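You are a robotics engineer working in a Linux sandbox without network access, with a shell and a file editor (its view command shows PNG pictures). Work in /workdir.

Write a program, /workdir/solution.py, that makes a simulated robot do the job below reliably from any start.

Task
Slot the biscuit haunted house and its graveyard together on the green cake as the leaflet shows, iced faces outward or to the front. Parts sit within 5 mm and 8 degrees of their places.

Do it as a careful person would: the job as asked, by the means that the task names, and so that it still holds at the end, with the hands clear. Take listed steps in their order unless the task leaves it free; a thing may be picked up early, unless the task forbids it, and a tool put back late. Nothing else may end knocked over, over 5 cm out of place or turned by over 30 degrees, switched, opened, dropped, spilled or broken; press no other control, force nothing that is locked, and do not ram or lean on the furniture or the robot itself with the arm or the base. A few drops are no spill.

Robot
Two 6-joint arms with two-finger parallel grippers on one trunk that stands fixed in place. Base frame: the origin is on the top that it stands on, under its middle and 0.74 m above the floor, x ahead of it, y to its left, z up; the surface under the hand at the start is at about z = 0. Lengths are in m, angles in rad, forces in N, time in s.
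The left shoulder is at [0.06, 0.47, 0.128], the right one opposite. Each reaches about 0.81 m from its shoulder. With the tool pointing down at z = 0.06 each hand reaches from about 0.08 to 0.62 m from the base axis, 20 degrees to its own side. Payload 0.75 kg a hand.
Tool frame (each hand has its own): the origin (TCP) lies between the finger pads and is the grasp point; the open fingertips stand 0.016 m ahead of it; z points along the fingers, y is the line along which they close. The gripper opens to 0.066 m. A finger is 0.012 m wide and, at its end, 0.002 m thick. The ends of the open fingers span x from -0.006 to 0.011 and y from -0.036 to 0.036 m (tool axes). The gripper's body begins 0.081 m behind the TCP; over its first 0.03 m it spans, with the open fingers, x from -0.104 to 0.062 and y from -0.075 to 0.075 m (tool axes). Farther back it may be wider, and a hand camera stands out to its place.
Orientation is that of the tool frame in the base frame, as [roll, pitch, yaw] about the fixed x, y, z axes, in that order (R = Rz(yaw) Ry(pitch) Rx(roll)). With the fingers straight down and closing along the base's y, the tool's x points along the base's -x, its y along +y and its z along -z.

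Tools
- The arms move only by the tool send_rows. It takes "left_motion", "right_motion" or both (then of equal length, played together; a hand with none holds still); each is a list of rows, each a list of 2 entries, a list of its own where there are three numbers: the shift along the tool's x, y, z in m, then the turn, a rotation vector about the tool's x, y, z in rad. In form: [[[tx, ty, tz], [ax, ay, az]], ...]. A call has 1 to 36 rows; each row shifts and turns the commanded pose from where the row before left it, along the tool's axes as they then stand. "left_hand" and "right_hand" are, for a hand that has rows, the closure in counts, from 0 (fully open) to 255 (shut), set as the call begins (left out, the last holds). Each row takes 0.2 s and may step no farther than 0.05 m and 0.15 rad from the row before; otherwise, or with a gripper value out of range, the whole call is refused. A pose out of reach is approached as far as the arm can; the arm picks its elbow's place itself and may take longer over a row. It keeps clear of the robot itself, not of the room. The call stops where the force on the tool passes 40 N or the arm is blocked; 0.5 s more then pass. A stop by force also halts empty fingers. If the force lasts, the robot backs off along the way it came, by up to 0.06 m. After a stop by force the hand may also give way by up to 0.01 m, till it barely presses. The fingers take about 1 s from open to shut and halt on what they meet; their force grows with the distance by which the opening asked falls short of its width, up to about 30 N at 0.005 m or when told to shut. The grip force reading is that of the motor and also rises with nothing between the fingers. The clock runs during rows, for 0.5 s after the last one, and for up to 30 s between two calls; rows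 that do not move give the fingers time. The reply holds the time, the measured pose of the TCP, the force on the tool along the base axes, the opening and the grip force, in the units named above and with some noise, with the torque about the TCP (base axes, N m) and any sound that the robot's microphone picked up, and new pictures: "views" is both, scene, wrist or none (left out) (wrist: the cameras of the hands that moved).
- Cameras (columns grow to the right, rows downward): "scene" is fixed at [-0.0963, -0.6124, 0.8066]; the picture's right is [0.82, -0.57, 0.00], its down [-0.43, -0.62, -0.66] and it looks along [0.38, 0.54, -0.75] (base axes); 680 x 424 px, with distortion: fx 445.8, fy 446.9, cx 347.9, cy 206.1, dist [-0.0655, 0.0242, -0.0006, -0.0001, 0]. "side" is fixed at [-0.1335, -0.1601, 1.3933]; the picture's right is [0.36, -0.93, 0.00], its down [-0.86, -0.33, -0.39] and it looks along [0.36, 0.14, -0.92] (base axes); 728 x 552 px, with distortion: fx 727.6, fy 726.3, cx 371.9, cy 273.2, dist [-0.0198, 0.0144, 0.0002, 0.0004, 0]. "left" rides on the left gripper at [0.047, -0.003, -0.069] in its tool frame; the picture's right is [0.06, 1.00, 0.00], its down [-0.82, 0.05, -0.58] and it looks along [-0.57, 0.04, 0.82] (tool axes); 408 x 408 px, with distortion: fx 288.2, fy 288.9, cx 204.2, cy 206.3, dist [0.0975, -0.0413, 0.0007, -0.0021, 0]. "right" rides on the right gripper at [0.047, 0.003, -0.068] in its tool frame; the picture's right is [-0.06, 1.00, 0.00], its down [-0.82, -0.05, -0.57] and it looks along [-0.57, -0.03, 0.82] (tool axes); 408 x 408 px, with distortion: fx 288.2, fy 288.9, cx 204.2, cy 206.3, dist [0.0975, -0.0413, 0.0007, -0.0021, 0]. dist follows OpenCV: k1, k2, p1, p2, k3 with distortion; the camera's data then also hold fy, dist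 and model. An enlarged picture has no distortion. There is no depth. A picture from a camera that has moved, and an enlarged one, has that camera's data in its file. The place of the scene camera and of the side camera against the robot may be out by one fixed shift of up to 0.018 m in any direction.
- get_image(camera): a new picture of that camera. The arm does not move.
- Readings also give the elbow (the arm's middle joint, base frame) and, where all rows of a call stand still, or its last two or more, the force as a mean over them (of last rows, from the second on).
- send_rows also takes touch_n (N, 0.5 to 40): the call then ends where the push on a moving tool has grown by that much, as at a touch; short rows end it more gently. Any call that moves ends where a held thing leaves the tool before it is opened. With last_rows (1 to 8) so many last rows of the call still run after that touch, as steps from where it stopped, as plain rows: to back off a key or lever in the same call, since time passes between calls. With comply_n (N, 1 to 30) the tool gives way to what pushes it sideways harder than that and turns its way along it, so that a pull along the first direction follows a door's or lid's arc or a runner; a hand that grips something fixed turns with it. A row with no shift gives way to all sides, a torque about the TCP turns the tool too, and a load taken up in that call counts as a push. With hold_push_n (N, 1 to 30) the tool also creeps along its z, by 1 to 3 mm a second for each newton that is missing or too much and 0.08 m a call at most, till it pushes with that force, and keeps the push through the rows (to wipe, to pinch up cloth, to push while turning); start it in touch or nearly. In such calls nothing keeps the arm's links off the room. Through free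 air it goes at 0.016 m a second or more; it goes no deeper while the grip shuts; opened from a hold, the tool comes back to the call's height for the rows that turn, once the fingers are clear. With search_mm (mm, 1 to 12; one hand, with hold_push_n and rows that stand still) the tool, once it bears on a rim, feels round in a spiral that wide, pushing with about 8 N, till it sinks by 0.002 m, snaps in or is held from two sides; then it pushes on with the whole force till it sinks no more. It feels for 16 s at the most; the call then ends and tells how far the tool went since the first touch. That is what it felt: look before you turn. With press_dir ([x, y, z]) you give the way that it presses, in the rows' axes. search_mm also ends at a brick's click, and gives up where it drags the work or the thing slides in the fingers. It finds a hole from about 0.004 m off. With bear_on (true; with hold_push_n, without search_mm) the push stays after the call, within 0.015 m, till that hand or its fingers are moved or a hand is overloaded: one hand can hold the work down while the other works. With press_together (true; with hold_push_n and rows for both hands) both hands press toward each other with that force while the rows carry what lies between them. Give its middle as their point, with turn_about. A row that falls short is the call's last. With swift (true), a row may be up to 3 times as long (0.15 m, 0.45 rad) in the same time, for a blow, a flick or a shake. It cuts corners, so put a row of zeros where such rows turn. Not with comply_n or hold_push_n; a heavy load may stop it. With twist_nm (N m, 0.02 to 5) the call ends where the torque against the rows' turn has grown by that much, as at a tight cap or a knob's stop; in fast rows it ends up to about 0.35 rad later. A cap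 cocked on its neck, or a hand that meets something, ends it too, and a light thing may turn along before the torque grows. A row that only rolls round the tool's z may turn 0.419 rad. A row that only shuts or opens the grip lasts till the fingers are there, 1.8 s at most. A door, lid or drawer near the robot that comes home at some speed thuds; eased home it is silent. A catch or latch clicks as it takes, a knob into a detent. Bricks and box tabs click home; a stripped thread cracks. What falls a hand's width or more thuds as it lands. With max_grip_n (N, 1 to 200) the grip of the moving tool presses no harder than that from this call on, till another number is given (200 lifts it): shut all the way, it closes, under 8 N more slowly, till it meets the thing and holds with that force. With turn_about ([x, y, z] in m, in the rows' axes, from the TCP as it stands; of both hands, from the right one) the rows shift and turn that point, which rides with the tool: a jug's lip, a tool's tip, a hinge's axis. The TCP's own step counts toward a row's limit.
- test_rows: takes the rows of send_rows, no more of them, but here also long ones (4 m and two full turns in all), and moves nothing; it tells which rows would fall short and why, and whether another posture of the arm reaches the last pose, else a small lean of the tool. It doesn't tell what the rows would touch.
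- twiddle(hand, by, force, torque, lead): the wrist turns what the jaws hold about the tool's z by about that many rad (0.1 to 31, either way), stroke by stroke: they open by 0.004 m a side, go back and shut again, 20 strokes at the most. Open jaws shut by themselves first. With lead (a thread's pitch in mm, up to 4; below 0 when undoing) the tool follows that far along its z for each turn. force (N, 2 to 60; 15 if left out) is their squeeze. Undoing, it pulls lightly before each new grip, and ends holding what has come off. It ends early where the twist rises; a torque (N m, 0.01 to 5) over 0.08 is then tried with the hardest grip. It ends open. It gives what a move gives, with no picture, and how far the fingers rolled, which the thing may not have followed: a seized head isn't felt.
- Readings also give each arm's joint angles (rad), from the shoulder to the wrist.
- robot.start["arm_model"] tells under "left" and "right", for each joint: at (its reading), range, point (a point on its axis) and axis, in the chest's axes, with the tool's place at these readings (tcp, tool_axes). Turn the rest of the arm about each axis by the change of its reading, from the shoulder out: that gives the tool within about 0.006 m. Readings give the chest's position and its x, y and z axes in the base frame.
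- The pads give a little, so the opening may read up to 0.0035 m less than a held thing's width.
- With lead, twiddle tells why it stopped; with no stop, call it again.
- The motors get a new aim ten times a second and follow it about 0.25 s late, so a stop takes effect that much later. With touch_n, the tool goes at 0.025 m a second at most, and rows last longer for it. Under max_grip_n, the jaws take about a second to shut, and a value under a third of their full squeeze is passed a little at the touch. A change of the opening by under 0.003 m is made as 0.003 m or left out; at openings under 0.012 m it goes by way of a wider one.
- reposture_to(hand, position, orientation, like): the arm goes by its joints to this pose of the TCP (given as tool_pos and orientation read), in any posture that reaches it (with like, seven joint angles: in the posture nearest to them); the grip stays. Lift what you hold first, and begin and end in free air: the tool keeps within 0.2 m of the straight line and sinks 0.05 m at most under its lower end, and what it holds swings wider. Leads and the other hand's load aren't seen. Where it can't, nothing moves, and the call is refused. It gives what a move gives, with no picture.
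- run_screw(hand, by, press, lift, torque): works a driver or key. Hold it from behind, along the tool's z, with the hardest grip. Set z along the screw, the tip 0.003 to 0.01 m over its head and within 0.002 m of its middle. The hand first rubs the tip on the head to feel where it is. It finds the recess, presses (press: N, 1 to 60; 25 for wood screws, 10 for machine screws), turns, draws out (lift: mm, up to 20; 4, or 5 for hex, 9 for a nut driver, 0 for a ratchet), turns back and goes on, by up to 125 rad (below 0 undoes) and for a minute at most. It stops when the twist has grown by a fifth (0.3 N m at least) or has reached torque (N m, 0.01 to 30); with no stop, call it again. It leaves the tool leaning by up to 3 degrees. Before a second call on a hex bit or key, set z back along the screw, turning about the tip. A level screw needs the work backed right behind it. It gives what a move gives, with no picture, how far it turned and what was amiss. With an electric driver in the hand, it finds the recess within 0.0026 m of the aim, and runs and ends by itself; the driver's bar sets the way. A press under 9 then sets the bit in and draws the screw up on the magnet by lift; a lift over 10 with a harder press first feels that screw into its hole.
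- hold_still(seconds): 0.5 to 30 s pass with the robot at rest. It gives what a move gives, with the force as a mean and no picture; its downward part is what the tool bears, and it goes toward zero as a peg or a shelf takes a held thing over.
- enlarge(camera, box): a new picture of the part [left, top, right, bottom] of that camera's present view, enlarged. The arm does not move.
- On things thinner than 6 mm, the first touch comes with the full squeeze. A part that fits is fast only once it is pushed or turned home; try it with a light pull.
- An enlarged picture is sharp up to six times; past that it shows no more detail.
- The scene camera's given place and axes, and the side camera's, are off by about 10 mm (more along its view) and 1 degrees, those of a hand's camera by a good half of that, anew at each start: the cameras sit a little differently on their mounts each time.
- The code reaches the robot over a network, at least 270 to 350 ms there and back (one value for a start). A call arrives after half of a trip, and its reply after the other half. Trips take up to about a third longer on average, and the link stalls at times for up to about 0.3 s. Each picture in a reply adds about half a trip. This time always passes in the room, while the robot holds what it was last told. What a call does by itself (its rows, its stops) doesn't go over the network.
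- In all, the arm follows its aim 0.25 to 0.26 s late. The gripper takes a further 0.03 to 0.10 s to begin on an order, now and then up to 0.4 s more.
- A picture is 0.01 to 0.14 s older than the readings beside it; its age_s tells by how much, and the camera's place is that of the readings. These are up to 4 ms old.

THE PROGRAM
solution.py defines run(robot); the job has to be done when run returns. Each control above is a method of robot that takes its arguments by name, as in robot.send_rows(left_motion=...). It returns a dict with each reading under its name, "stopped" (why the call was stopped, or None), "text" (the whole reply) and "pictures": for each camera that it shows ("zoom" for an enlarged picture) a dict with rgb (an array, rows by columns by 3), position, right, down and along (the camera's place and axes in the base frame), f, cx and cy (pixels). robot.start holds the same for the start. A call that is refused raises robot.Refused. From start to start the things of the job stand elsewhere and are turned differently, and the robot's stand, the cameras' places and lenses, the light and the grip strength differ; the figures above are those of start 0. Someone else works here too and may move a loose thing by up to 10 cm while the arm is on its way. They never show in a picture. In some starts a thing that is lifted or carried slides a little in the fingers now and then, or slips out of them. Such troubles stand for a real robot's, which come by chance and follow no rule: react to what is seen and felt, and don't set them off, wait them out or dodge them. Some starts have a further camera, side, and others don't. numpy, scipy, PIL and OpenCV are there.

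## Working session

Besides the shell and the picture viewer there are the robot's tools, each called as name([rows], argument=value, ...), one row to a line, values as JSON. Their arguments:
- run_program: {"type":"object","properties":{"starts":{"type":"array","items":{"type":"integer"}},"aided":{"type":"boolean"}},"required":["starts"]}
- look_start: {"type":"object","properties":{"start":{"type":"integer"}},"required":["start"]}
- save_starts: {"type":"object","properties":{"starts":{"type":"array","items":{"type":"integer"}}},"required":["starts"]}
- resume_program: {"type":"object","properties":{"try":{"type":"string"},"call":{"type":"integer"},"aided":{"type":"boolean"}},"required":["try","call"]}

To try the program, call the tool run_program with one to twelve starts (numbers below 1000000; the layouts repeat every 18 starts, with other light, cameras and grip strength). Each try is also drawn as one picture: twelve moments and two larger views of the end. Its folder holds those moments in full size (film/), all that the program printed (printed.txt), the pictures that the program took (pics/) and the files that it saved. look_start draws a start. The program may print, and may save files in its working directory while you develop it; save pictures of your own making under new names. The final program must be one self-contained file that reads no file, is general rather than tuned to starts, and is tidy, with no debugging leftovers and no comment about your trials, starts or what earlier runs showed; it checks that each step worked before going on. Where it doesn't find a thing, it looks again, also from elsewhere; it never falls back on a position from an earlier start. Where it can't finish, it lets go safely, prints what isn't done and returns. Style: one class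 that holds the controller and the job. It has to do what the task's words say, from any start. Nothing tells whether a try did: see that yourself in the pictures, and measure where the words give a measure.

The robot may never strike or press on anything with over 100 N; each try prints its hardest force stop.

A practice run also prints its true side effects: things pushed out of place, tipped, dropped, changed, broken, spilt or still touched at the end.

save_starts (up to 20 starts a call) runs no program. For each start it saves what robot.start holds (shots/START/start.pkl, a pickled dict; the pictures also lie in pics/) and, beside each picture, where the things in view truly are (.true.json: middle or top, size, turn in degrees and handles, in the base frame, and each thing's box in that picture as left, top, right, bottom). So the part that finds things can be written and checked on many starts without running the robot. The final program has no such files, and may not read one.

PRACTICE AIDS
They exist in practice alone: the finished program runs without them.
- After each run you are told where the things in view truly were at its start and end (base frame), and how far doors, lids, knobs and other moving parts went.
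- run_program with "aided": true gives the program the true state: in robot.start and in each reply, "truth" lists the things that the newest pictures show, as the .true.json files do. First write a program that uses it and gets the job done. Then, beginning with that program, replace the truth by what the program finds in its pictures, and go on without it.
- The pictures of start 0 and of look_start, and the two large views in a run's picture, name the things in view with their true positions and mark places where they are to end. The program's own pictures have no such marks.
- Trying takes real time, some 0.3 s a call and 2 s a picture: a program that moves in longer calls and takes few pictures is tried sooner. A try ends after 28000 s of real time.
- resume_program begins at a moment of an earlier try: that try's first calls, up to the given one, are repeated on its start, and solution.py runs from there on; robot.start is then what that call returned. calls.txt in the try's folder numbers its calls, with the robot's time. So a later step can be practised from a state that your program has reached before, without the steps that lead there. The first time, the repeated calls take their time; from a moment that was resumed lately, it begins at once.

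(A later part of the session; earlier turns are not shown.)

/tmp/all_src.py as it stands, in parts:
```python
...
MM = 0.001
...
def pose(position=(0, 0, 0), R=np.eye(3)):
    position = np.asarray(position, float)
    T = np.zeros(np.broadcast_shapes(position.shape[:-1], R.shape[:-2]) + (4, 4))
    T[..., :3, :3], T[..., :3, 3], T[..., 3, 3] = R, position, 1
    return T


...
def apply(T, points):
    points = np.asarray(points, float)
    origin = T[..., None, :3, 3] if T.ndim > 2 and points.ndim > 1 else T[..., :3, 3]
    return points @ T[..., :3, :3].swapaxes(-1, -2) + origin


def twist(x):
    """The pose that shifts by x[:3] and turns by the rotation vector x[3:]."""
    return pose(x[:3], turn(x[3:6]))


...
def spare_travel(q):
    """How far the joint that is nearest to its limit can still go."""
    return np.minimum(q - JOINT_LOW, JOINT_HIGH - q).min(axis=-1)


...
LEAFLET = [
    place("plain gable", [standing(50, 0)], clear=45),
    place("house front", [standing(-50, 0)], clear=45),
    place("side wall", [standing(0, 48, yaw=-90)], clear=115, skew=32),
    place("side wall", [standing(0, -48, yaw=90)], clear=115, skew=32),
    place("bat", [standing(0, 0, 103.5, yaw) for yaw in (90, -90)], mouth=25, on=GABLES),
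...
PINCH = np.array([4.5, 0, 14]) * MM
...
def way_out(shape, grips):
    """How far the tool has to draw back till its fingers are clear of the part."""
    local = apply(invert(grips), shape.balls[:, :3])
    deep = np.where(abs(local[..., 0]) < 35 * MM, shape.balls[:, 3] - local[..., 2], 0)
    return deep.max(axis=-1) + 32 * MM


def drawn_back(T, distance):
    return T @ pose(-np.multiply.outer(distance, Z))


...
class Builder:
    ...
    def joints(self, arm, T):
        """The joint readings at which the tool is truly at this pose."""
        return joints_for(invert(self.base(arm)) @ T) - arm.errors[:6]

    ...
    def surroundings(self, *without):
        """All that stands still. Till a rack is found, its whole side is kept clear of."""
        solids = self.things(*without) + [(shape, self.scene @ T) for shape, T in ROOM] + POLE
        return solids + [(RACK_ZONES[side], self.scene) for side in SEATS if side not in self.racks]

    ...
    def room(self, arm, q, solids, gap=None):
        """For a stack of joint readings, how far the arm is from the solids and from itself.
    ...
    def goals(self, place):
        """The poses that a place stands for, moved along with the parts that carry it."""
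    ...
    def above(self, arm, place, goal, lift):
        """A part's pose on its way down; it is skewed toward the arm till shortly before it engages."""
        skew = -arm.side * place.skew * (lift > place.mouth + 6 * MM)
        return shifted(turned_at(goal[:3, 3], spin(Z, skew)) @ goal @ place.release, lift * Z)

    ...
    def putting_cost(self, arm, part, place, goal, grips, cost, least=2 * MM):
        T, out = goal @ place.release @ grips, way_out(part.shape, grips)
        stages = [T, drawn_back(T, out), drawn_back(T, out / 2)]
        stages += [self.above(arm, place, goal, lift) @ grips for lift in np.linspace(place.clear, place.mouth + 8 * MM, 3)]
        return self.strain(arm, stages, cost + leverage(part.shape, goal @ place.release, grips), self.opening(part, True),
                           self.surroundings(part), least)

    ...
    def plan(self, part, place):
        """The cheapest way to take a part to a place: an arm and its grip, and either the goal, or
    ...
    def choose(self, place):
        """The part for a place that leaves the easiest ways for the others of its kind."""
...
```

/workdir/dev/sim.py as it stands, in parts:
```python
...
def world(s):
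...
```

```bash
cd /workdir/dev && cat src/q_steps*
```

```text
    # ------------------------------------------------------------ handling a part

    def outline_points(self, part, T):
        return apply(T, part.shape.marks)

    def close_on_round(self, arm, part):
        """Shuts the fingers gently on the pumpkin. If the other hand holds it off their middle,
        one finger meets it first; the other hand then has to give way."""
        self.ask_fingers(arm, 36 * MM)
        for force in (GENTLE_GRIP, 6, 6):
            self.ask_fingers(arm, 0, force)
            self.send(arm, [arm.aim] * 6)
            self.note("closed", part.kind, force, arm.gap * 1e3, arm.squeeze)
            if 20 * MM < arm.gap < 28.5 * MM:
                return self.ask_fingers(arm, 0, GENTLE_GRIP)
            if self.holder(part):
                self.ask_fingers(self.holder(part), 0, 1)
        raise RuntimeError("the fingers did not close on it")

    def close_on(self, arm, part):
        """Pinches a biscuit lightly. Fingers that meet it at speed dent it, so they are first
        set to a narrow range of openings, from which one short, slow stroke ends just on it."""
        enough, empty = SURE_GRIP + 60 * part.shape.area, 0
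        for attempt in range(40):
            if arm.squeeze < 0.8 or arm.gap > BESIDE_BISCUIT:
                self.ask_fingers(arm, BESIDE_BISCUIT)
            self.ask_fingers(arm, RUN_UP + self.random.uniform(-0.2, 0.2) * MM)
            start = arm.gap
            self.note("missed", start * 1e3) if abs(arm.gap - RUN_UP) >= (0.22 + 0.01 * attempt) * MM else 0
            if abs(arm.gap - RUN_UP) < (0.22 + 0.01 * attempt) * MM:
                self.ask_fingers(arm, arm.gap - PINCH_STROKE, GENTLE_GRIP)
                self.send(arm, [arm.aim] * 2, max_grip_n=200)
                self.note("closed", part.kind, start * 1e3, arm.gap * 1e3, arm.squeeze)
                if arm.squeeze >= max(enough, SURE_GRIP):
                    return
                enough, empty = enough - 0.1, empty + (arm.gap < 5.7 * MM and not self.holds(arm))
                if empty == 2:
                    break
        raise RuntimeError("the fingers did not close on it")

    def check_grip(self, arm, views, spread, afresh=False):
        """Measures how the load lies in the fingers, within a spread in the tool's axes; gives how
        far that was off. Afresh, it is expected to lie flat between them."""
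        part, tool = arm.load, self.tool(arm)
        before = tool @ invert(arm.grip)
        if part.shape.round:
            spread = (2, 1, 2, 8, 12, 8) if afresh else (1, 0.5, 1, 3, 3, 3)
        prior = tool @ invert(squared(arm.grip)) if afresh and not part.shape.round else None
        fit = self.fit_part(part, views, before, spread, tool @ pose(PINCH), prior)
        if fit.support < 0.4 or fit.count < 25:
            raise RuntimeError("it is not to be seen in the fingers")
        arm.grip = invert(fit.pose) @ tool
        self.note("grip", arm.squeeze, untwist(invert(pose(PINCH)) @ invert(arm.grip) @ squared(arm.grip) @ pose(PINCH))[[1, 3, 5]] * (1e3, 1 / DEG, 1 / DEG))
        return length(self.outline_points(part, fit.pose) - self.outline_points(part, before)).max()

    def pinch(self, arm, part, grip):
        """Goes in from the drawn-back pose and shuts the fingers lightly on the part."""
        at = self.where(part)
        goal, start = at @ grip, drawn_back(at @ grip, way_out(part.shape, grip))
        self.settle(arm, start, pose(PINCH), (3, 2, 4, 25, 25, 25), 3)
        arm.way_back = start
        self.slide(arm, goal)
        self.settle(arm, goal, pose(PINCH), (1.3, 0.6, 1.3, 15, 20, 15), 6)
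        grip = invert(at) @ self.tool(arm)
        if part.shape.round:
            self.close_on_round(arm, part)
            return grip
        self.close_on(arm, part)
        return squared(grip)

    def let_go(self, arm):
        """Opens the fingers and draws them off the part."""
        part = arm.load
        part.pose, arm.way_back = self.where(part), drawn_back(self.tool(arm), way_out(part.shape, arm.grip))
        arm.load = None
        self.set_fingers(arm, self.opening(part, True))
        self.go_back(arm)

    def go_back(self, arm):
        goal, arm.way_back = arm.way_back, None
        self.slide(arm, goal)

    def take(self, arm, part, grip):
        """Picks a part up, after a last look from close by."""
        self.set_fingers(arm, self.opening(part))
        self.travel(arm, self.joints(arm, drawn_back(part.pose @ grip, way_out(part.shape, grip))))
        view = self.look(arm)
        if part.rack and not self.fit_rack(part.rack, view, self.racks[part.rack], 0.38):
            self.find_rack(part.rack)
            raise RuntimeError("its rack is not where it was")
        spread = (1.5, 1.5, 1.5, 2, 1, 2) if part.shape.round else (1.5, 0.5, 1.0, 3, 1, 0.5)
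        fit = self.fit_part(part, [view], part.pose, spread)
        if fit.support < 0.4:
            part.last, part.pose = part.pose, part.pose if part.rack else None
            raise RuntimeError("it is not where it was")
        part.pose = fit.pose
        ahead = [self.joints(arm, shifted(part.pose @ grip, lift * Z)) for lift in np.arange(0, 0.06, 0.01)]
        self.rehearse(arm, [q + give(q)[0] for q in ahead])
        arm.grip, arm.load, part.rack = self.pinch(arm, part, grip), part, None
        T = self.tool(arm)
        arm.way_back = None
        self.slide(arm, shifted(T, 20 * MM * Z), step=6 * MM)
        self.slide(arm, shifted(T, 50 * MM * Z))

    def hand_over(self, giver, meeting, grip):
        """Passes the load to the other hand, which takes it with this grip."""
        part, taker = giver.load, self.other(giver)
        self.travel(giver, self.joints(giver, meeting @ giver.grip))
        points = self.outline_points(part, self.where(part))
        views = self.two_looks(taker, [points], self.loaded_body(giver), self.face(part, meeting), steep=(0, 60))
        self.check_grip(giver, views, (3, 1.5, 3, 3, 10, 1), afresh=True)
        goal, gap = self.where(part) @ grip, self.opening(part)
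        if not np.isfinite(self.strain(taker, [goal[None]], [0], gap, self.body(giver, gap=gap), 0)[0]):
            raise RuntimeError("the hands would meet")
        self.set_fingers(taker, gap)
        self.travel(taker, self.joints(taker, drawn_back(goal, way_out(part.shape, grip))), make_room=False)
        taker.grip = self.pinch(taker, part, grip)
        taker.load, taker.way_back = part, None
        self.let_go(giver)

    def face(self, part, T):
        return None if part.shape.round else T[:3, 2]

    def post_watcher(self, arm, place, goal):
        """Measures the load and what will carry it, and leaves the free hand where it sees the load
        go into its place. Gives the points to watch."""
        part = arm.load
        mouth = self.above(arm, place, goal, place.mouth + 3 * MM)
        tools = [self.tool(arm), mouth @ arm.grip, goal @ place.release @ arm.grip]
        tools.append(drawn_back(tools[-1], way_out(part.shape, arm.grip)))
        solids = [(part.shape, mouth)] + [s for T in tools for s in self.body(arm, self.joints(arm, T), self.opening(part))]
        edges = apply(self.cake, CAKE.edges[:, :3])
        nearby = edges[np.argsort(length(edges - goal[:3, 3]))[:120:6]] + 2 * MM * Z
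        points = [self.outline_points(part, mouth), nearby, self.outline_points(part, self.where(part))]
        views = [self.true_up(view) for view in self.two_looks(self.other(arm), points, solids, self.face(part, goal))]
        for carrier in self.parts:
            if carrier.kind in place.on:
                meant = self.cake @ carrier.place.poses[0]
                carrier.pose = self.fit_part(carrier, views, carrier.pose, (0.3, 0.3, 0.3, 0.7, 0.3, 0.2), prior=meant).pose
        self.check_grip(arm, views, (3, 0.5, 3, 3, 10, 0.7), afresh=True)
        return np.vstack([points[0], nearby, self.outline_points(part, goal)])

    def put(self, arm, place, choice):
        """Lowers the load into its place, lets go, and checks that it sits there."""
        part, goal = arm.load, self.goals(place)[choice]

        def at(lift):
            return self.above(arm, place, goal, lift) @ arm.grip

        def bring(lift, within, step=8 * MM):
            self.slide(arm, at(lift), step=step)
            self.settle(arm, at(lift), invert(arm.grip), within)

        def height():
            return (self.where(part) - goal @ place.release)[2, 3]

        def watch():
            return [self.true_up(self.look(self.other(arm), around))]

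        def slipped():
            return self.check_grip(arm, watch(), (2, 0.25, 2, 0.5, 3, 0.3)) > 1.5 * MM

        self.travel(arm, self.joints(arm, at(place.clear)))
        around = self.post_watcher(arm, place, goal)
        goal = self.goals(place)[choice]
        if not np.isfinite(self.putting_cost(arm, part, place, goal, arm.grip[None], [0], -1.5 * MM)[0]):
            raise RuntimeError("it has shifted in the fingers")
        arm.way_back = at(place.clear)
        bring(place.clear, (2, 4, 2, 20, 20, 20))
        if place.skew:
            self.slide(arm, at(place.mouth + 8 * MM))
            slipped()
            bring(place.mouth + 8 * MM, (0.6, 1.5, 0.9, 15, 20, 8))
        for _ in range(3):
            self.slide(arm, at(place.mouth + 4 * MM), step=6 * MM)
            if not slipped():
                break
        foot = invert(arm.grip)
        entry = self.joints(arm, at(place.mouth - 1 * MM))
        rise = np.eye(6)[1] / jacobian(entry + arm.errors[:6], foot[:3, 3])[2, 1]
        self.settle(arm, self.tool(arm, entry + 3.2 * MM * rise), foot, (0.4, 0.9, 0.4, 10, 8, 8))
        for depth in (5.5 * MM, 7 * MM):
            drop = place.mouth - depth - height()
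            self.follow(arm, [arm.joints + t * drop * rise for t in eased(4)])
            blocked = slipped()
            self.note("found", untwist(invert(goal @ place.release) @ self.where(part)) * 1e3)
            if height() < place.mouth - (1.8 if blocked else 3) * MM:
                break
            if blocked:
                raise RuntimeError("it does not go in")
        for _ in range(3 + int(place.mouth / 0.02)):
            if height() < 2.5 * MM and (part.shape.round or apart(self.where(part), goal @ place.release)[1] < 2 * DEG):
                break
            bring(max(height() - 0.022, 1 * MM), (1.0, 1.0, 1.0, 15, 15, 15), 5 * MM)
            slipped()
            self.note("found", untwist(invert(goal @ place.release) @ self.where(part)) * 1e3)
        if height() > place.mouth - 3 * MM:
            raise RuntimeError("it does not go in")
        self.let_go(arm)
        if not self.sits(part, goal, watch()):
            views = self.two_looks(self.other(arm), [self.outline_points(part, goal)], self.body(arm), self.face(part, goal))
            if not self.sits(part, goal, [self.true_up(view) for view in views]):
                raise RuntimeError("it does not sit right")
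        part.place = place

    def sits(self, part, goal, views):
        """Measures a part that has been let go; whether it is at its goal."""
        fit = self.fit_part(part, views, goal, (1.5, 2, 0.5, 2, 1, 2))
        off, askew = apart(fit.pose, goal, part.shape.centre)
        self.note("PLACED", part.kind, fit.support, untwist(invert(goal) @ fit.pose) * np.repeat([1e3, 1 / DEG], 3))
        part.pose = fit.pose
        return fit.support > 0.45 and off < 3.5 * MM and askew < 5 * DEG

    def set_down(self, arm):
        """Lays a load that cannot be placed on a free spot of the table, as flat as the hand allows."""
        shape, count = arm.load.shape, 4000
        T = pose(self.random.uniform((0.1, -0.5, 0), (0.5, 0.5, 0), (count, 3)), Rotation.random(count, self.random).as_matrix())
        balls = moved_balls(T, shape.balls)
        T[:, 2, 3] = 4 * MM - (balls[..., 2] - balls[..., 3]).min(axis=1)
        cost = np.where(room_of(moved_balls(T, shape.balls), self.things()) > 0.03, 100 * apply(T, shape.centre)[:, 2], np.inf)
        low = T @ arm.grip
        stages = [low, shifted(low, 0.05 * Z), drawn_back(low, way_out(shape, arm.grip))]
        cost = self.strain(arm, stages, cost, self.opening(arm.load), self.surroundings())
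        if not np.isfinite(cost.min()):
            raise RuntimeError("there is no room to lay it down")
        self.travel(arm, self.joints(arm, stages[1][cost.argmin()]))
        self.slide(arm, low[cost.argmin()], step=6 * MM)
        part = arm.load
        self.let_go(arm)
        part.last, part.pose = part.pose, None

    # ------------------------------------------------------------ the job

    def recover(self):
        """After trouble: notes what has left the fingers, and backs out of tight spots."""
        for arm in self.arms:
            if arm.load and not self.holds(arm):
                arm.load.last, arm.load.pose, arm.load = self.where(arm.load), None, None
            if arm.way_back is not None:
                if not arm.load:
                    self.set_fingers(arm, max(arm.gap, 22 * MM))
                self.go_back(arm)

    def carry(self, part, place):
        """Takes a part from wherever it is to a place."""
        if part.pose is None:
            if not part.shape.round:
                raise RuntimeError("lost")
            self.find_pumpkin(part)
            if part.pose is None:
                raise RuntimeError("it is nowhere to be seen")
        for _ in range(4):
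            plan = self.plan(part, place)
            self.note("plan", part.kind, plan.cost, *([plan.arm.name, "handover" if plan.meeting is not None else "", apply(plan.grip, PINCH) * 1e3, plan.grip[:3, 2]] if np.isfinite(plan.cost) else []))
            if not np.isfinite(plan.cost):
                break
            if not self.holder(part):
                self.take(plan.arm, part, plan.grip)
            if plan.meeting is None:
                return self.put(plan.arm, place, plan.goal)
            self.hand_over(plan.arm, plan.meeting, plan.second)
        raise RuntimeError("no grip takes it there")

    def fill(self, place):
        """Brings a part of the right kind to a place; whether that worked."""
        part = None
        for _ in range(6):
            try:
                self.recover()
                if part is None or part.rack:
                    part = self.choose(place)
                self.carry(part, place)
                return True
            except RuntimeError as trouble:
                self.note("TROUBLE", place.kind, trouble)
                print(f"{place.kind}: {trouble}")
        self.free_hands()
        return False

    def choose(self, place):
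        """The part for a place that leaves the easiest ways for the others of its kind."""
        spare = [part for part in self.parts if part.kind == place.kind and not part.place]
        spare = [part for part in spare if part.pose is not None] or spare[:1]
        if len(spare) == 1:
            return spare[0]
        places = [place] + [later for later in LEAFLET if later.kind == place.kind and later is not place][1 - len(spare):]
        costs = np.array([[self.plan(part, later).cost for part in spare] for later in places])
        self.note("choose", costs.round(1).tolist())
        costs = np.vstack([np.minimum(costs[0], 1000), np.minimum(costs[1:], 25)])
        return spare[linear_sum_assignment(costs + self.random.uniform(0, 1, costs.shape))[1][0]]

    def prepare(self):
        """Calibrates the arms and finds the things of the job."""
        self.learn_arms()
        for side in SEATS:
            self.find_rack(side)
        pumpkin = self.parts[-1]
        pumpkin.last = self.racks["right"] @ pose(RACK.middle)
        self.find_pumpkin(pumpkin)
        for arm in self.arms:
            self.hone(arm)

    def free_hands(self):
        """Lets go of everything safely and takes both arms away from the work."""
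        for arm in self.arms * 3:
            try:
                self.recover()
                if arm.load:
                    self.set_down(arm)
                self.park(arm)
            except RuntimeError as trouble:
                print(f"clearing the {arm.name} hand: {trouble}")

    def build(self):
        """Does the job in the leaflet's order and tells what is left undone."""
        try:
            self.prepare()
            for place in LEAFLET:
                self.note("=====", place.kind)
                if all(part.place for part in self.parts if part.kind in place.on):
                    self.fill(place)
        except RuntimeError as trouble:
            print(f"cannot begin: {trouble}")
        self.free_hands()
        undone = [part.kind for part in self.parts if not part.place]
        print("Not in place: " + ", ".join(undone) if undone else "The house and its graveyard are built.")
```

View /tmp/a.png

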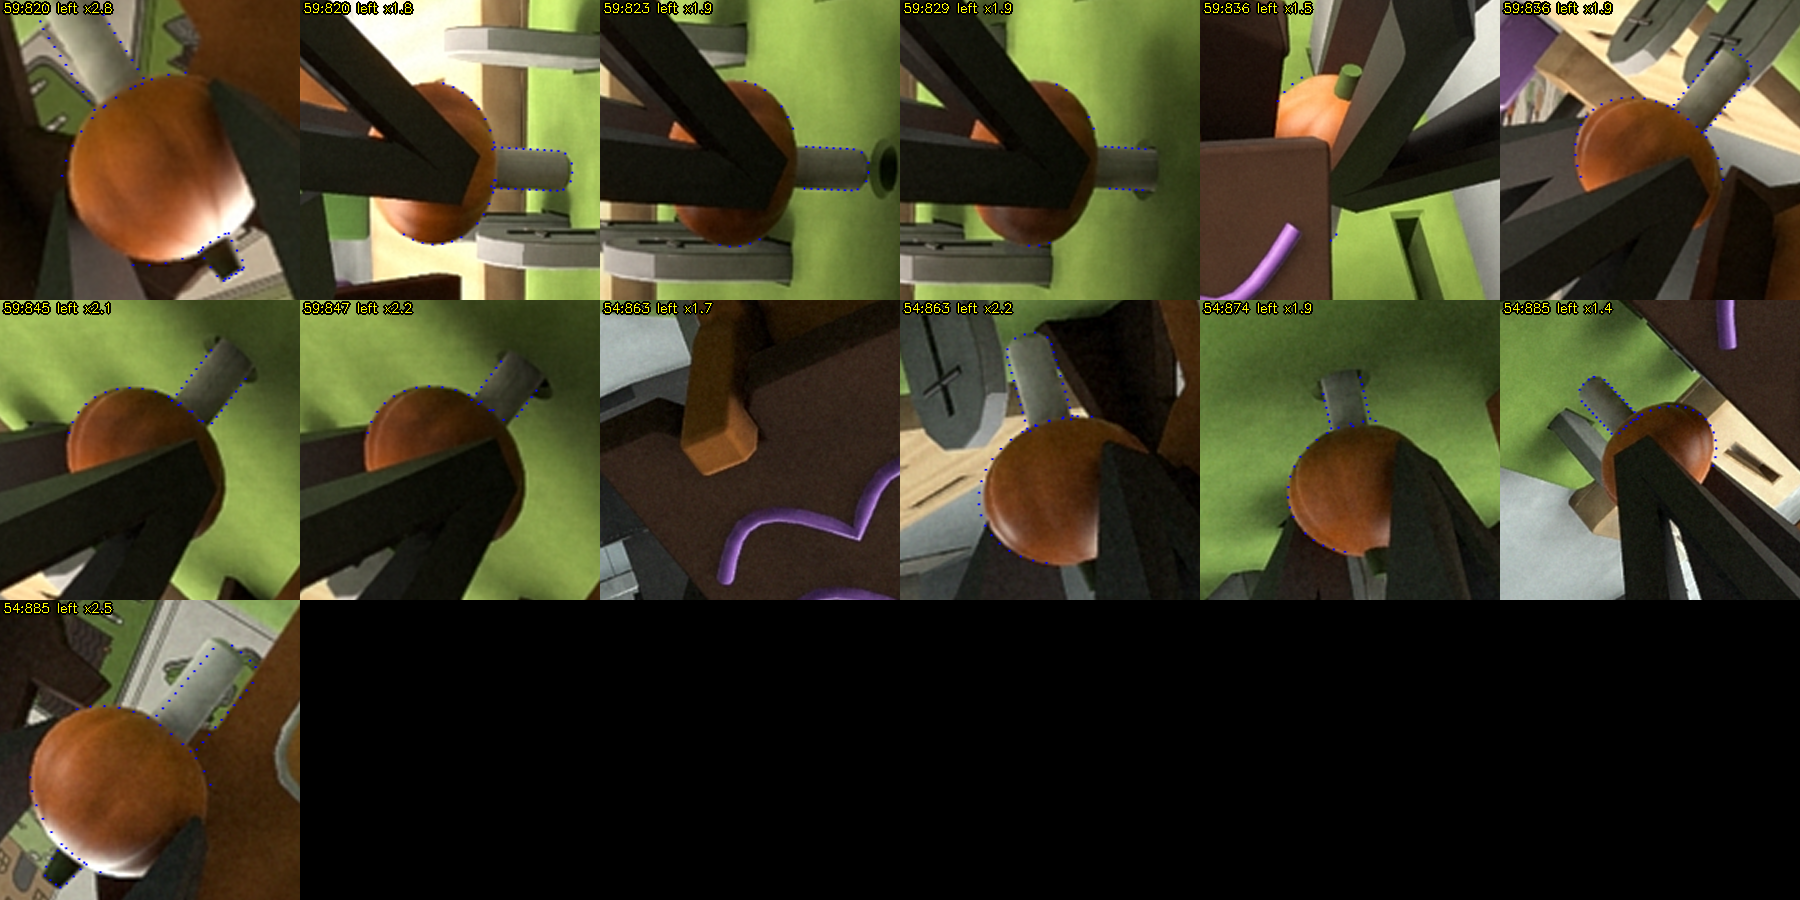

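```bash
cd /workdir/dev && cat tr.sh lg.sh; ./tr.sh 045_start57 "gravestone it does not go in" 16 | cut -c1-170; echo; ./tr.sh 045_start59 "does not go in" 14 | cut -c1-170
```

```text
#!/bin/bash
# tr.sh RUN pattern before : log before each matching trouble
./lg.sh $1 | grep -v "travel\|vantage\|true up" | grep -B${3:-12} "$2" | cut -c1-170
#!/bin/bash
# lg.sh RUN from to : compact log
f=$(ls -d /workdir/runs/$1*)/log.txt
awk -v a=${2:-0} -v b=${3:-99999} '$1+0>=a && $1+0<=b || $1!~/^[0-9]+$/' $f | awk '/ closed /{printf "%s/%s/%s ", $(NF-2),$(NF-1),$NF; c=1; next} {if(c){print ""; c=0}; print}' | sed 's/np.float64//g; s/np.int64//g; s/  */ /g' | cut -c1-300
524 choose [[2.0, 13.9, 2.1], [0.6, 13.0, 9.0], [0.2, 14.0, 3.6]]
524 plan gravestone 2.371 left [ 2.66 41.46 0. ] [-0.04 -1. 0. ]
528 rack left 0.79 96 [-0.28 0.89 0. 0. 0. 3.71]
528 fit gravestone [(0.95)] 30 [-1.08 0.01 0.36 -0.18 1.23 0.09]
528 settled left 0 [ 1.22 -1.2 -0.39 9.22 3.76 -24.94]
530 settled left 1 [ 0.34 0.13 0.15 0.85 2.71 -1. ]
10.8/6.2/1.7 
544 fit gravestone [(0.83)] 121 [-0.12 -0.39 0.12 0.28 -1.56 -0.64]
544 grip 1.7 [-0.4 0.29 -0.64]
545 settled left 0 [ 0.11 -2.6 -0.33 -2.42 4.92 -2.83]
547 fit gravestone [(0.85)] 55 [ 0.1 -0.02 0.76 0.05 0.14 -0.01]
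547 grip 2.1 [-0.41 0.34 -0.65]
553 settled left 6 [ 0.46 -0.03 -0.07 1.12 -0.71 1.81]
555 fit gravestone [(0.98)] 54 [-0.14 0.01 -1.53 0.1 0.1 -0.03]
555 grip 2.1 [-0.42 0.44 -0.67]
555 found [-0.51 15.31 0.57 -3.57 0.31 -6.11]
555 TROUBLE gravestone it does not go in
556 plan gravestone 1.636 left [ 2.81 40.97 -0.42] [-0.06 -1. -0.01]
563 fit gravestone [(0.94)] 122 [ 0.27 -0.64 0.28 0.04 0.04 1.28]
563 grip 1.9 [-1.05 0.48 0.61]
565 settled left 1 [ 0.84 -0.06 0.83 -6.2 0.21 3.59]
567 fit gravestone [(0.85)] 60 [-0.26 0.01 0.42 0.14 0.34 -0.04]
567 grip 1.1 [-1.03 0.62 0.57]
575 settled left 8 [-0.27 1.76 1.05 1.28 -0.32 1.53]
577 fit gravestone [(0.88)] 48 [ 0.53 0.11 -1.8 -0.14 0.3 0.01]
577 grip 1.6 [-0.94 0.48 0.57]
577 found [ 0.93 15.27 0.51 -0.87 -2.24 -2.81]
577 TROUBLE gravestone it does not go in

643 settled left 0 [-0.04 1.95 -0.95 -4.2 8.86 2.57]
645 settled left 1 [ 0.45 -0.16 0.86 2.4 5.97 4.92]
647 missed 10.1
649 missed 10.3
10.6/6.0/2.8 
666 fit gravestone [(0.88)] 128 [ 0.28 -0.03 0.34 -0.51 -1.09 -1.67]
666 grip 2.9 [-0.03 -0.5 -1.67]
667 settled left 0 [ 1.02 -0.61 1.74 -4.22 -1.14 4.11]
669 fit gravestone [(0.66), (0.66)] 79 [-0.23 0.03 1.16 -0.01 0.19 -0.01]
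669 grip 2.7 [-0.01 -0.51 -1.68]
673 settled left 4 [-0.22 -0.31 -0.23 3.81 2.73 6.67]
675 fit gravestone [(0.66), (0.83)] 67 [-0.55 0.12 -1.55 -0.16 -1.33 0.02]
675 grip 2.7 [ 0.1 -0.64 -1.67]
675 found [ 0.86 15.04 0.03 -3.15 -5.71 8.39]
675 TROUBLE gravestone it does not go in
--
1020 rack right 0.8 83 [-0.75 -3.13 0. 0. 0. 2.98]
1020 fit fence [(0.82)] 67 [-0.31 0.05 0.36 -0.5 0.06 0.04]
1020 settled right 0 [-2.93 0.07 -1.71 5.87 -2.63 -9.65]
1021 settled right 0 [-0.9 0.1 1.11 4.94 -5.11 3.1 ]
10.6/6.0/3.4 
1034 fit fence [(0.71), (0.7)] 185 [ 0.61 -0.02 1.41 0.13 -0.12 -0.05]
1034 grip 2.7 [-0.02 0.13 -0.05]
1035 settled right 0 [-0.31 0.35 0.64 -0.7 -1.09 -3.37]
1037 fit fence [(0.65), (0.65)] 95 [-0.27 -0.02 0.57 0.14 0.29 -0. ]
1037 grip 2.7 [-0.04 0.27 -0.05]
1038 settled right 1 [-0.36 -0.87 -0.13 5.59 0.94 -1.63]
1040 fit fence [(0.51), (0.51)] 73 [ 1.08 0.04 -1.47 0. -1.26 0.02]
1040 grip 3.3 [-0.01 0.27 -0.02]
1040 found [ 0.91 14.34 0.46 -6.82 -1.25 26.96]
1040 TROUBLE fence it does not go in
```

```bash
cd /workdir/dev && ./lg.sh 045_start57 577 640 | grep -v "travel\|true up" | cut -c1-150 | head -40; for s in 54 59 63; do echo "--- $s"; ./tr.sh 045_start$s "shifted in\|no grip takes" 4 | cut -c1-150; done; echo; ./tr.sh 045_start66 "not to be seen" 8
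```

```text
 [ 20.97 -168. 25. ]]
577 fit gravestone [(0.88)] 48 [ 0.53 0.11 -1.8 -0.14 0.3 0.01]
577 grip 1.6 [-0.94 0.48 0.57]
577 found [ 0.93 15.27 0.51 -0.87 -2.24 -2.81]
577 TROUBLE gravestone it does not go in
578 plan gravestone 1.302 left [ 3.3 39.85 -0.94] [-0.05 -1. -0.01]
579 vantage right 7.418 0.243 18 -10
579 vantage right 8.245 0.21 22 60
585 fit gravestone [(0.8)] 139 [ 0.13 0.62 1.08 -0.08 -0.72 0.42]
585 grip 1.6 [-0.31 0.39 1. ]
587 settled left 1 [0.17 1.23 0.08 4.19 0.57 3.18]
589 fit gravestone [(0.8)] 73 [-0.21 0.07 -0.43 -0.06 0.01 0.01]
589 grip 2.0 [-0.24 0.32 1.01]
596 settled left 7 [ 0.01 -1.25 -0.27 3.07 -0.36 -0.9 ]
598 fit gravestone [(0.85)] 61 [-0.87 0.11 -0.8 -0.13 1.19 0.03]
598 grip 2.1 [-0.12 0.21 1.03]
598 found [ -0.38 13.22 0.24 -4.15 -0.4 -24.86]
601 settled left 2 [-0.28 -0.08 0.04 1.89 1.23 4.26]
602 fit gravestone [(0.65), (0.82)] 49 [ 0.33 0.08 -2.43 -0.11 -0.27 0.01]
602 grip 1.9 [-0.05 0.1 1.04]
602 found [ 0.25 3.51 -0.19 0.07 -1.45 0.46]
604 settled left 1 [ 0.49 -1.09 0.35 -2.28 -5.13 1.91]
605 fit gravestone [(0.81)] 46 [ 0.05 0.06 -1.31 -0.07 -0.91 0.01]
605 grip 1.6 [0.01 0.01 1.05]
605 found [ 0.11 3.36 -0.46 3.74 4.79 13.89]
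607 settled left 1 [-0.79 -0.51 -0.33 -4.93 2.77 -7.32]
608 fit gravestone [(0.71), (0.86)] 45 [ 0.25 0.07 0.67 -0.08 2.44 0.01]
608 grip 1.9 [ 0.08 -0.02 1.06]
608 found [ -1.03 0.99 0.24 5.55 -2.89 -35.31]
611 fit gravestone [(0.88)] 67 [-0.4 0.04 -0.17 -0.22 0.06 -0.54]
611 PLACED gravestone 0.884 [-0.4 0.04 -0.17 -0.22 0.06 -0.54]
611 ===== gravestone
611 choose [[0.8, 13.1], [0.2, 13.1]]
611 plan gravestone 13.243 left handover [ 7.94 46.63 0. ] [-0.63 -0.78 0. ]
615 rack left 0.87 75 [ 0.22 0.75 0. 0. 0. -0.02]
615 fit gravestone [(0.88)] 30 [ 0.1 -0.01 0.23 -0.22 -0.14 -0.01]
615 settled left 0 [ 1.36 0.81 -0.47 -3.35 0.75 7.79]
619 stop left out of reach [(20.8, 0.1), (65.60000000000001, 0.1)]
619 TROUBLE gravestone the left arm stopped: out of reach
620 choose [[0.8, 13.0], [0.2, 13.6]]
--- 54
560 settled left 0 [ 0.3 -0.35 1.24 5.81 3.43 -5.33]
10.5/6.0/3.2 
576 fit gravestone [(0.89)] 147 [-0.61 0.33 -0.36 -0.65 -1.14 -0.85]
576 grip 2.5 [ 0.32 -0.65 -0.86]
576 TROUBLE gravestone it has shifted in the fingers
576 plan gravestone inf
576 TROUBLE gravestone no grip takes it there
576 plan gravestone inf
576 TROUBLE gravestone no grip takes it there
--
876 TROUBLE pumpkin it is not to be seen in the fingers
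877 plan pumpkin 0.121 right [-0.8 27.56 -0.28] [ 0.22 -0.96 0.16]
885 fit pumpkin [(0.73), (0.76)] 104 [-0.04 0.18 -0.32 -4.04 -0.13 8.56]
885 grip 3.9 [ -0.07 -11.88 -36.53]
885 TROUBLE pumpkin it has shifted in the fingers
--- 59
675 TROUBLE gravestone it does not go in
676 plan gravestone 1.027 left [-1.47 43.46 0.1 ] [ 0.41 -0.91 0.01]
683 fit gravestone [(0.67), (0.67)] 148 [ 0.96 -0.51 -0.08 -0.33 -1.74 -0.03]
683 grip 3.1 [-0.38 -0.92 -1.72]
683 TROUBLE gravestone it has shifted in the fingers
--
873 TROUBLE pumpkin it is not to be seen in the fingers
874 plan pumpkin 0.278 right [-0.21 26.36 0.32] [-0.2 -0.98 -0.07]
880 fit pumpkin [(0.69), (0.88)] 50 [-0.28 0.14 0.23 -7.7 7.45 -2.85]
880 grip 4.3 [ 0.16 -6.4 -41.43]
880 TROUBLE pumpkin it has shifted in the fingers
--- 63
502 settled left 1 [ 0.83 -0.26 1.29 2.58 3.58 -2.35]
10.4/6.1/3.0 
518 fit gravestone [(0.74)] 147 [-0.91 0.6 -0.2 -0.57 -1.63 -1.56]
518 grip 2.4 [ 0.58 -0.55 -1.56]
518 TROUBLE gravestone it has shifted in the fingers

730 fit pumpkin [(0.91), (0.91)] 35 [ 0.25 -0.03 -0.32 -0.59 -0.5 -0.04]
730 grip 2.8 [ 0.05 -1.68 7.87]
736 settled left 6 [-0.62 0.16 0.07 0.75 -1.06 -3.09]
738 fit pumpkin [(0.9), (0.85)] 26 [-0.08 0.03 0.11 -0.49 -0.35 0.24]
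738 grip 2.4 [ 0.08 -2.21 8.1 ]
738 found [-0.54 11.63 -1.89 19.31 1.05 2.39]
739 settled left 0 [-0.12 -0.63 0.88 -0.47 -3.33 3.89]
740 fit pumpkin [(0.93), (0.93)] 17 [ 0.2 -0.08 0.45 0.26 0.23 -0.26]
740 TROUBLE pumpkin it is not to be seen in the fingers
--
923 fit fence [(0.63), (0.63)] 104 [-0.29 0.12 -0.08 -0.23 -0.15 0.15]
923 grip 2.8 [ 0.59 0.2 -0.65]
926 settled left 3 [-0.5 0.15 -0.08 -1.08 0.94 -6.42]
928 fit fence [(0.82)] 80 [ 1.53 0.03 -0.11 0.16 -3.74 0.14]
928 grip 2.7 [ 0.63 0.4 -0.48]
928 found [ 0.59 11.71 0.81 -6.83 -4.61 65.65]
929 settled left 0 [ 0.03 -0.31 -0. -0.54 1.09 1.25]
930 fit fence [(0.27), (0.37)] 67 [ 1.8 -0.03 -6.17 -0.05 -3.69 0.06]
930 TROUBLE fence it is not to be seen in the fingers
```

```bash
cd /workdir/dev && ./lg.sh 045_start54 550 620 | grep -v "true up" | cut -c1-150 | head -36; ./lg.sh 045_start63 495 530 | grep "plan\|TROUBLE"; ./lg.sh 045_start59 635 700 | grep "plan\|TROUBLE"; cat pl.sh; cat t4.py; cat sim.py
```

```text
 [ 306.94 -506.04 25. ]]
550 settled right 0 [ 0.29 0.02 -0.34 4.35 5.33 -1.87]
551 fit pointed tree [(0.77)] 220 [-0.08 -0.03 0.16 -0.17 0.05 -0.03]
551 grip 2.9 [ 0.08 0.94 -1.33]
551 found [-0.43 0.96 0.4 -5.32 -2.51 2.67]
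554 fit pointed tree [(0.96)] 248 [ 0.8 -1.13 -0.17 -0.52 0.34 -0.22]
554 PLACED pointed tree 0.955 [ 0.8 -1.13 -0.17 -0.52 0.34 -0.22]
554 ===== gravestone
554 choose [[inf, 7.3, 8.8], [11.5, 3.2, 0.5], [11.1, 0.2, 0.2]]
554 plan gravestone 6.567 left [ 3.68 50.74 0. ] [ 0.13 -0.99 0. ]
555 travel left [[209, 380, 100]]
558 rack left 0.78 145 [-0.22 -1.34 0. 0. 0. -6.14]
558 fit gravestone [(0.85)] 30 [-1.13 0.08 0.28 -0.15 1.19 0.1 ]
559 settled left 1 [ 0.18 0.37 -0.21 -2.95 -2.88 -4.91]
560 settled left 0 [ 0.3 -0.35 1.24 5.81 3.43 -5.33]
10.5/6.0/3.2 
566 travel right [[346, -132, 187], [350, -360, 260]]
567 travel left [[309, 331, 187], [129, 24, 246], [304, -69, 127]]
569 vantage right 7.292 0.222 13 8
569 vantage right 6.17 0.212 21 116
570 travel right [[342, -189, 110]]
573 travel right [[196, -187, 117], [130, -250, 68], [140, -136, 107], [164, -94, 109]]
576 fit gravestone [(0.89)] 147 [-0.61 0.33 -0.36 -0.65 -1.14 -0.85]
576 grip 2.5 [ 0.32 -0.65 -0.86]
576 TROUBLE gravestone it has shifted in the fingers
576 plan gravestone inf
576 TROUBLE gravestone no grip takes it there
576 plan gravestone inf
576 TROUBLE gravestone no grip takes it there
576 plan gravestone 17.584 left handover [ 3.25 51.59 0.32] [ 0.12 -0.99 0.01]
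576 travel left [[215, -60, 135]]
577 vantage right 2.202 0.175 1 111
577 vantage right 3.644 0.163 20 0
577 travel right [[124, -78, 150]]
579 travel right [[139, -197, 77], [115, -240, 163], [253, -160, 121]]
582 fit gravestone [(0.82)] 131 [-0.11 0.58 0.27 0.43 0.06 3.01]
495 plan gravestone 6.44 left [ 4.08 52.07 0. ] [ 0.16 -0.99 0. ]
518 TROUBLE gravestone it has shifted in the fingers
518 plan gravestone 17.1 left handover [ 3.8 53.16 0.58] [ 0.13 -0.99 0.01]
639 plan gravestone 0.79 left [-1.02 42.75 0. ] [ 0.44 -0.9 0. ]
675 TROUBLE gravestone it does not go in
676 plan gravestone 1.027 left [-1.47 43.46 0.1 ] [ 0.41 -0.91 0.01]
683 TROUBLE gravestone it has shifted in the fingers
683 plan gravestone 11.372 left handover [-0.53 43.75 -0.38] [ 0.38 -0.92 0.02]
#!/bin/bash
(timeout 560 python t4.py $1 0 1 2 3 4 5 6 7 8 > /tmp/p1.txt 2>&1 &  timeout 560 python t4.py $1 9 10 11 12 13 14 15 16 17 > /tmp/p2.txt 2>&1; wait); cat /tmp/p1.txt /tmp/p2.txt | awk '/^layout/{printf "\n%s: ",$2;next}{s=substr($0,3,4) ":" substr($0,16,1) int(substr($0,22,5)); if($0~/HAND/) s=s "H"; if($0~/FAIL/) s=substr($0,4,6) "FAIL"; printf "%s ",s}'
from sim import *
kinds=sys.argv[1].split(',')
for s in map(int,sys.argv[2:]):
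    b=world(s);print('layout',s,b.cake[:2,3])
    for place in LEAFLET:
        t=time.time()
        if place.kind in kinds or kinds==['all']:
            part=b.choose(place);pl=b.plan(part,place)
            ang=lambda G:round(math.degrees(math.atan2(G[0,2],-G[1,2])))
            if np.isfinite(pl.cost): print(f'  {part.kind:13s}{pl.arm.name:6s}{pl.cost:5.1f}',(apply(pl.grip,PINCH)[:2]*1e3).round(),ang(pl.grip),*(['HAND',(apply(pl.second,PINCH)[:2]*1e3).round(),ang(pl.second),pl.meeting[:3,3]] if pl.meeting is not None else []),f'{time.time()-t:.1f}s')
            else: print('  ',part.kind,'FAIL')
        else: part=[p for p in b.parts if p.kind==place.kind and not p.place][0]
        part.pose=b.cake@place.poses[0];part.place=place;part.rack=None
"""offline planning harness: perfect arms, true poses"""
from lib import *
src=''.join(open(f).read() for f in sorted(glob.glob('/workdir/dev/src/[m-y]*.py')))
VERB=[0]
Builder.note=lambda self,*a: print('   ',*[round(float(x),3) if isinstance(x,(float,np.floating)) else x for x in a]) if VERB[0] else None
Builder.keep=lambda *a:None
F=pickle.load(open('/workdir/dev/fixed.pkl','rb'))
def world(s):
    st=pickle.load(open(f'/workdir/shots/{s}/start.pkl','rb'))
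    b=Builder(Record(start=st))
    th={(t['name'],tuple(t['centre'])):t for c in('side','scene') for t in json.load(open(f'/workdir/shots/{s}/pics/000_{c}.true.json'))['things']}.values()
    T=F[s,'side'][1]; b.scene=b.cake=flat_pose(T[0,3],T[1,3],CAKE_TOP,0)
    for side,ref in (('left','gingerbread house front'),('right','plain gingerbread gable')):
        r=[t for t in th if t['name']==ref][0]; b.racks[side]=flat_pose(*r['centre'][:2],0,(r['yaw']+90)*DEG)
    for p in b.parts:
        if p.rack: p.pose=b.racks[p.rack]@p.seat
        else:
            t=[t for t in th if 'pump' in t['name']][0]; p.pose=flat_pose(*t['centre'][:2],0,0)@UPRIGHT
            if t['tilt']: p.pose=pose((*t['centre'][:2],.0145))@spin(Z,90*DEG)@UPRIGHT@spin(X,t['tilt']*DEG)@pose(-p.shape.centre)
    return b
```

```bash
cd /workdir/dev && ./lg.sh 045_start59 560 700 | grep "=====\|PLACED" ; cat > t12.py <<'E'
from sim import *
s=int(sys.argv[1]); which=int(sys.argv[2])
b=world(s)
for i,place in enumerate(LEAFLET):
    if i==9+which: break
    part=[p for p in b.parts if p.kind==place.kind and not p.place][0]
    part.pose=b.cake@place.poses[0];part.place=place;part.rack=None
part=b.choose(place); pl=b.plan(part,place); print(pl.cost,pl.arm.name,apply(pl.grip,PINCH)*1e3,pl.grip[:3,2],pl.grip[:3,1])
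goal=b.goals(place)[0]
arm=pl.arm
rng=np.random.default_rng(1)
for k in range(12):
    g=pl.grip@pose(PINCH)@twist(rng.normal(0,1,6)*[1e-3,.3e-3,1e-3,.01,.025,.025])@pose(-PINCH)
    c=b.putting_cost(arm,part,place,goal,g[None],[0],-1.5*MM)[0]
    T=goal@g; out=way_out(part.shape,g)
    st=[T,drawn_back(T,out),drawn_back(T,out/2)]+[b.above(arm,place,goal,l)@g for l in np.linspace(place.clear,place.mouth+8*MM,3)]
    q=b.joints(arm,np.array(st))
    print(round(c,2),'room',(b.room(arm,q,b.surroundings(part),14*MM)*1e3).round(1),'spare',spare_travel(q).round(2), abs(q-q[0]).max().round(2))
E
python t12.py 5 1; python t12.py 0 0
```

```text
571 PLACED pointed tree 0.947 [-0.23 -1.22 0.21 0.31 0.5 0.02]
571 ===== gravestone
639 PLACED gravestone 0.901 [ 0.01 -0.38 -0.29 -0.96 0.18 -0.45]
639 ===== gravestone
0.19129226730094115 left [-2.2  44.44  0.  ] [ 0.38 -0.92  0.  ] [-0. -0. -1.]
0.03 room [12.6 20.  19.4 20.  20.  20. ] spare [0.44 0.51 0.48 0.36 0.41 0.45] 0.16
0.01 room [11.7 20.  18.3 20.  20.  20. ] spare [0.45 0.52 0.49 0.38 0.43 0.46] 0.16
0.01 room [12.2 20.  18.7 20.  20.  20. ] spare [0.45 0.52 0.48 0.38 0.43 0.46] 0.16
0.1 room [11.9 20.  18.7 20.  20.  20. ] spare [0.42 0.5  0.46 0.32 0.37 0.41] 0.17
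0.02 room [12.9 20.  19.7 20.  20.  20. ] spare [0.44 0.52 0.48 0.36 0.41 0.45] 0.16
0.03 room [11.1 20.  17.8 20.  20.  20. ] spare [0.44 0.51 0.48 0.36 0.41 0.45] 0.16
0.0 room [10.1 19.3 14.7 20.  20.  20. ] spare [0.47 0.55 0.51 0.45 0.49 0.49] 0.16
0.0 room [12.1 20.  18.1 20.  20.  20. ] spare [0.45 0.53 0.49 0.39 0.44 0.47] 0.16
0.02 room [12.3 20.  18.7 20.  20.  20. ] spare [0.44 0.52 0.48 0.37 0.41 0.46] 0.16
0.0 room [ 8.4 17.9 13.1 20.  20.  20. ] spare [0.47 0.56 0.52 0.46 0.5  0.49] 0.15
0.0 room [13.4 20.  18.7 20.  20.  20. ] spare [0.45 0.53 0.49 0.39 0.44 0.47] 0.16
0.09 room [12.5 20.  18.9 20.  20.  20. ] spare [0.43 0.5  0.46 0.33 0.38 0.42] 0.17
8.426152746390162 left [-8.8  31.26  0.  ] [ 0.55 -0.83  0.  ] [-0.  0.  1.]
inf room [-28.1 -27.3 -27.3 -18.8 -22.2 -27.4] spare [0.45 0.5  0.47 0.57 0.53 0.5 ] 0.13
inf room [-26.3 -24.8 -28.3 -17.8 -22.9 -27.6] spare [0.45 0.5  0.47 0.58 0.54 0.5 ] 0.13
inf room [-26.3 -25.3 -28.5 -18.8 -23.8 -27.2] spare [0.45 0.5  0.47 0.58 0.54 0.5 ] 0.13
inf room [-29.  -27.  -27.4 -20.6 -22.4 -27.3] spare [0.42 0.47 0.44 0.55 0.51 0.47] 0.12
inf room [-28.8 -26.5 -26.8 -20.3 -23.8 -27.5] spare [0.45 0.5  0.47 0.58 0.54 0.5 ] 0.13
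inf room [-25.8 -24.3 -29.  -17.4 -22.7 -28.6] spare [0.42 0.47 0.44 0.55 0.51 0.47] 0.13
inf room [-26.2 -22.5 -26.8 -15.7 -23.7 -29.6] spare [0.49 0.54 0.51 0.62 0.58 0.55] 0.13
inf room [-26.1 -24.8 -28.3 -18.  -23.2 -27.7] spare [0.45 0.5  0.48 0.58 0.54 0.51] 0.13
inf room [-28.1 -26.8 -26.8 -18.6 -22.2 -26.6] spare [0.44 0.49 0.47 0.57 0.53 0.5 ] 0.13
inf room [-27.4 -23.9 -26.4 -14.2 -22.5 -28.1] spare [0.49 0.55 0.52 0.63 0.59 0.55] 0.13
inf room [-27.2 -25.3 -28.3 -18.6 -23.8 -27.4] spare [0.46 0.51 0.49 0.59 0.55 0.52] 0.13
inf room [-29.8 -27.1 -27.3 -21.  -24.  -25.5] spare [0.42 0.47 0.44 0.55 0.51 0.47] 0.13
```

```bash
cd /workdir/runs && cat 045_*/log.txt | grep "true up" | awk '{print $5,$6}' > /tmp/tu.txt; python - <<'E'
import numpy as np
a=np.loadtxt('/tmp/tu.txt'); print(len(a))
for lo,hi in ((0,10),(10,30),(30,60),(60,120),(120,1000)):
    m=(a[:,1]>=lo)&(a[:,1]<hi)
    if m.any(): print(lo,hi,m.sum(),np.percentile(a[m,0],[0,1,5,25,50]))
E
cat /workdir/dev/ed.py; df -h /workdir | tail -1; du -sh /workdir/runs
```

```text
670
0 10 6 [0.88   0.885  0.905  0.9825 0.99  ]
10 30 35 [0.59   0.6172 0.684  0.88   0.94  ]
30 60 134 [0.69   0.7033 0.74   0.87   0.925 ]
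60 120 317 [0.71  0.76  0.798 0.88  0.92 ]
120 1000 178 [0.42   0.6679 0.82   0.9    0.93  ]
def sub(f,a,b,n=1):
    s=open('/workdir/dev/src/'+f).read(); assert s.count(a)>=1,(f,a); open('/workdir/dev/src/'+f,'w').write(s.replace(a,b,n))
def between(f,a,b,new):
    s=open('/workdir/dev/src/'+f).read(); i=s.index(a); j=s.index(b,i) if b else len(s); open('/workdir/dev/src/'+f,'w').write(s[:i]+new+s[j:])
def append(f,t): open('/workdir/dev/src/'+f,'a').write(t)
/dev/vda        252G  4.3G   77G   6% /
2.4G	/workdir/runs
```

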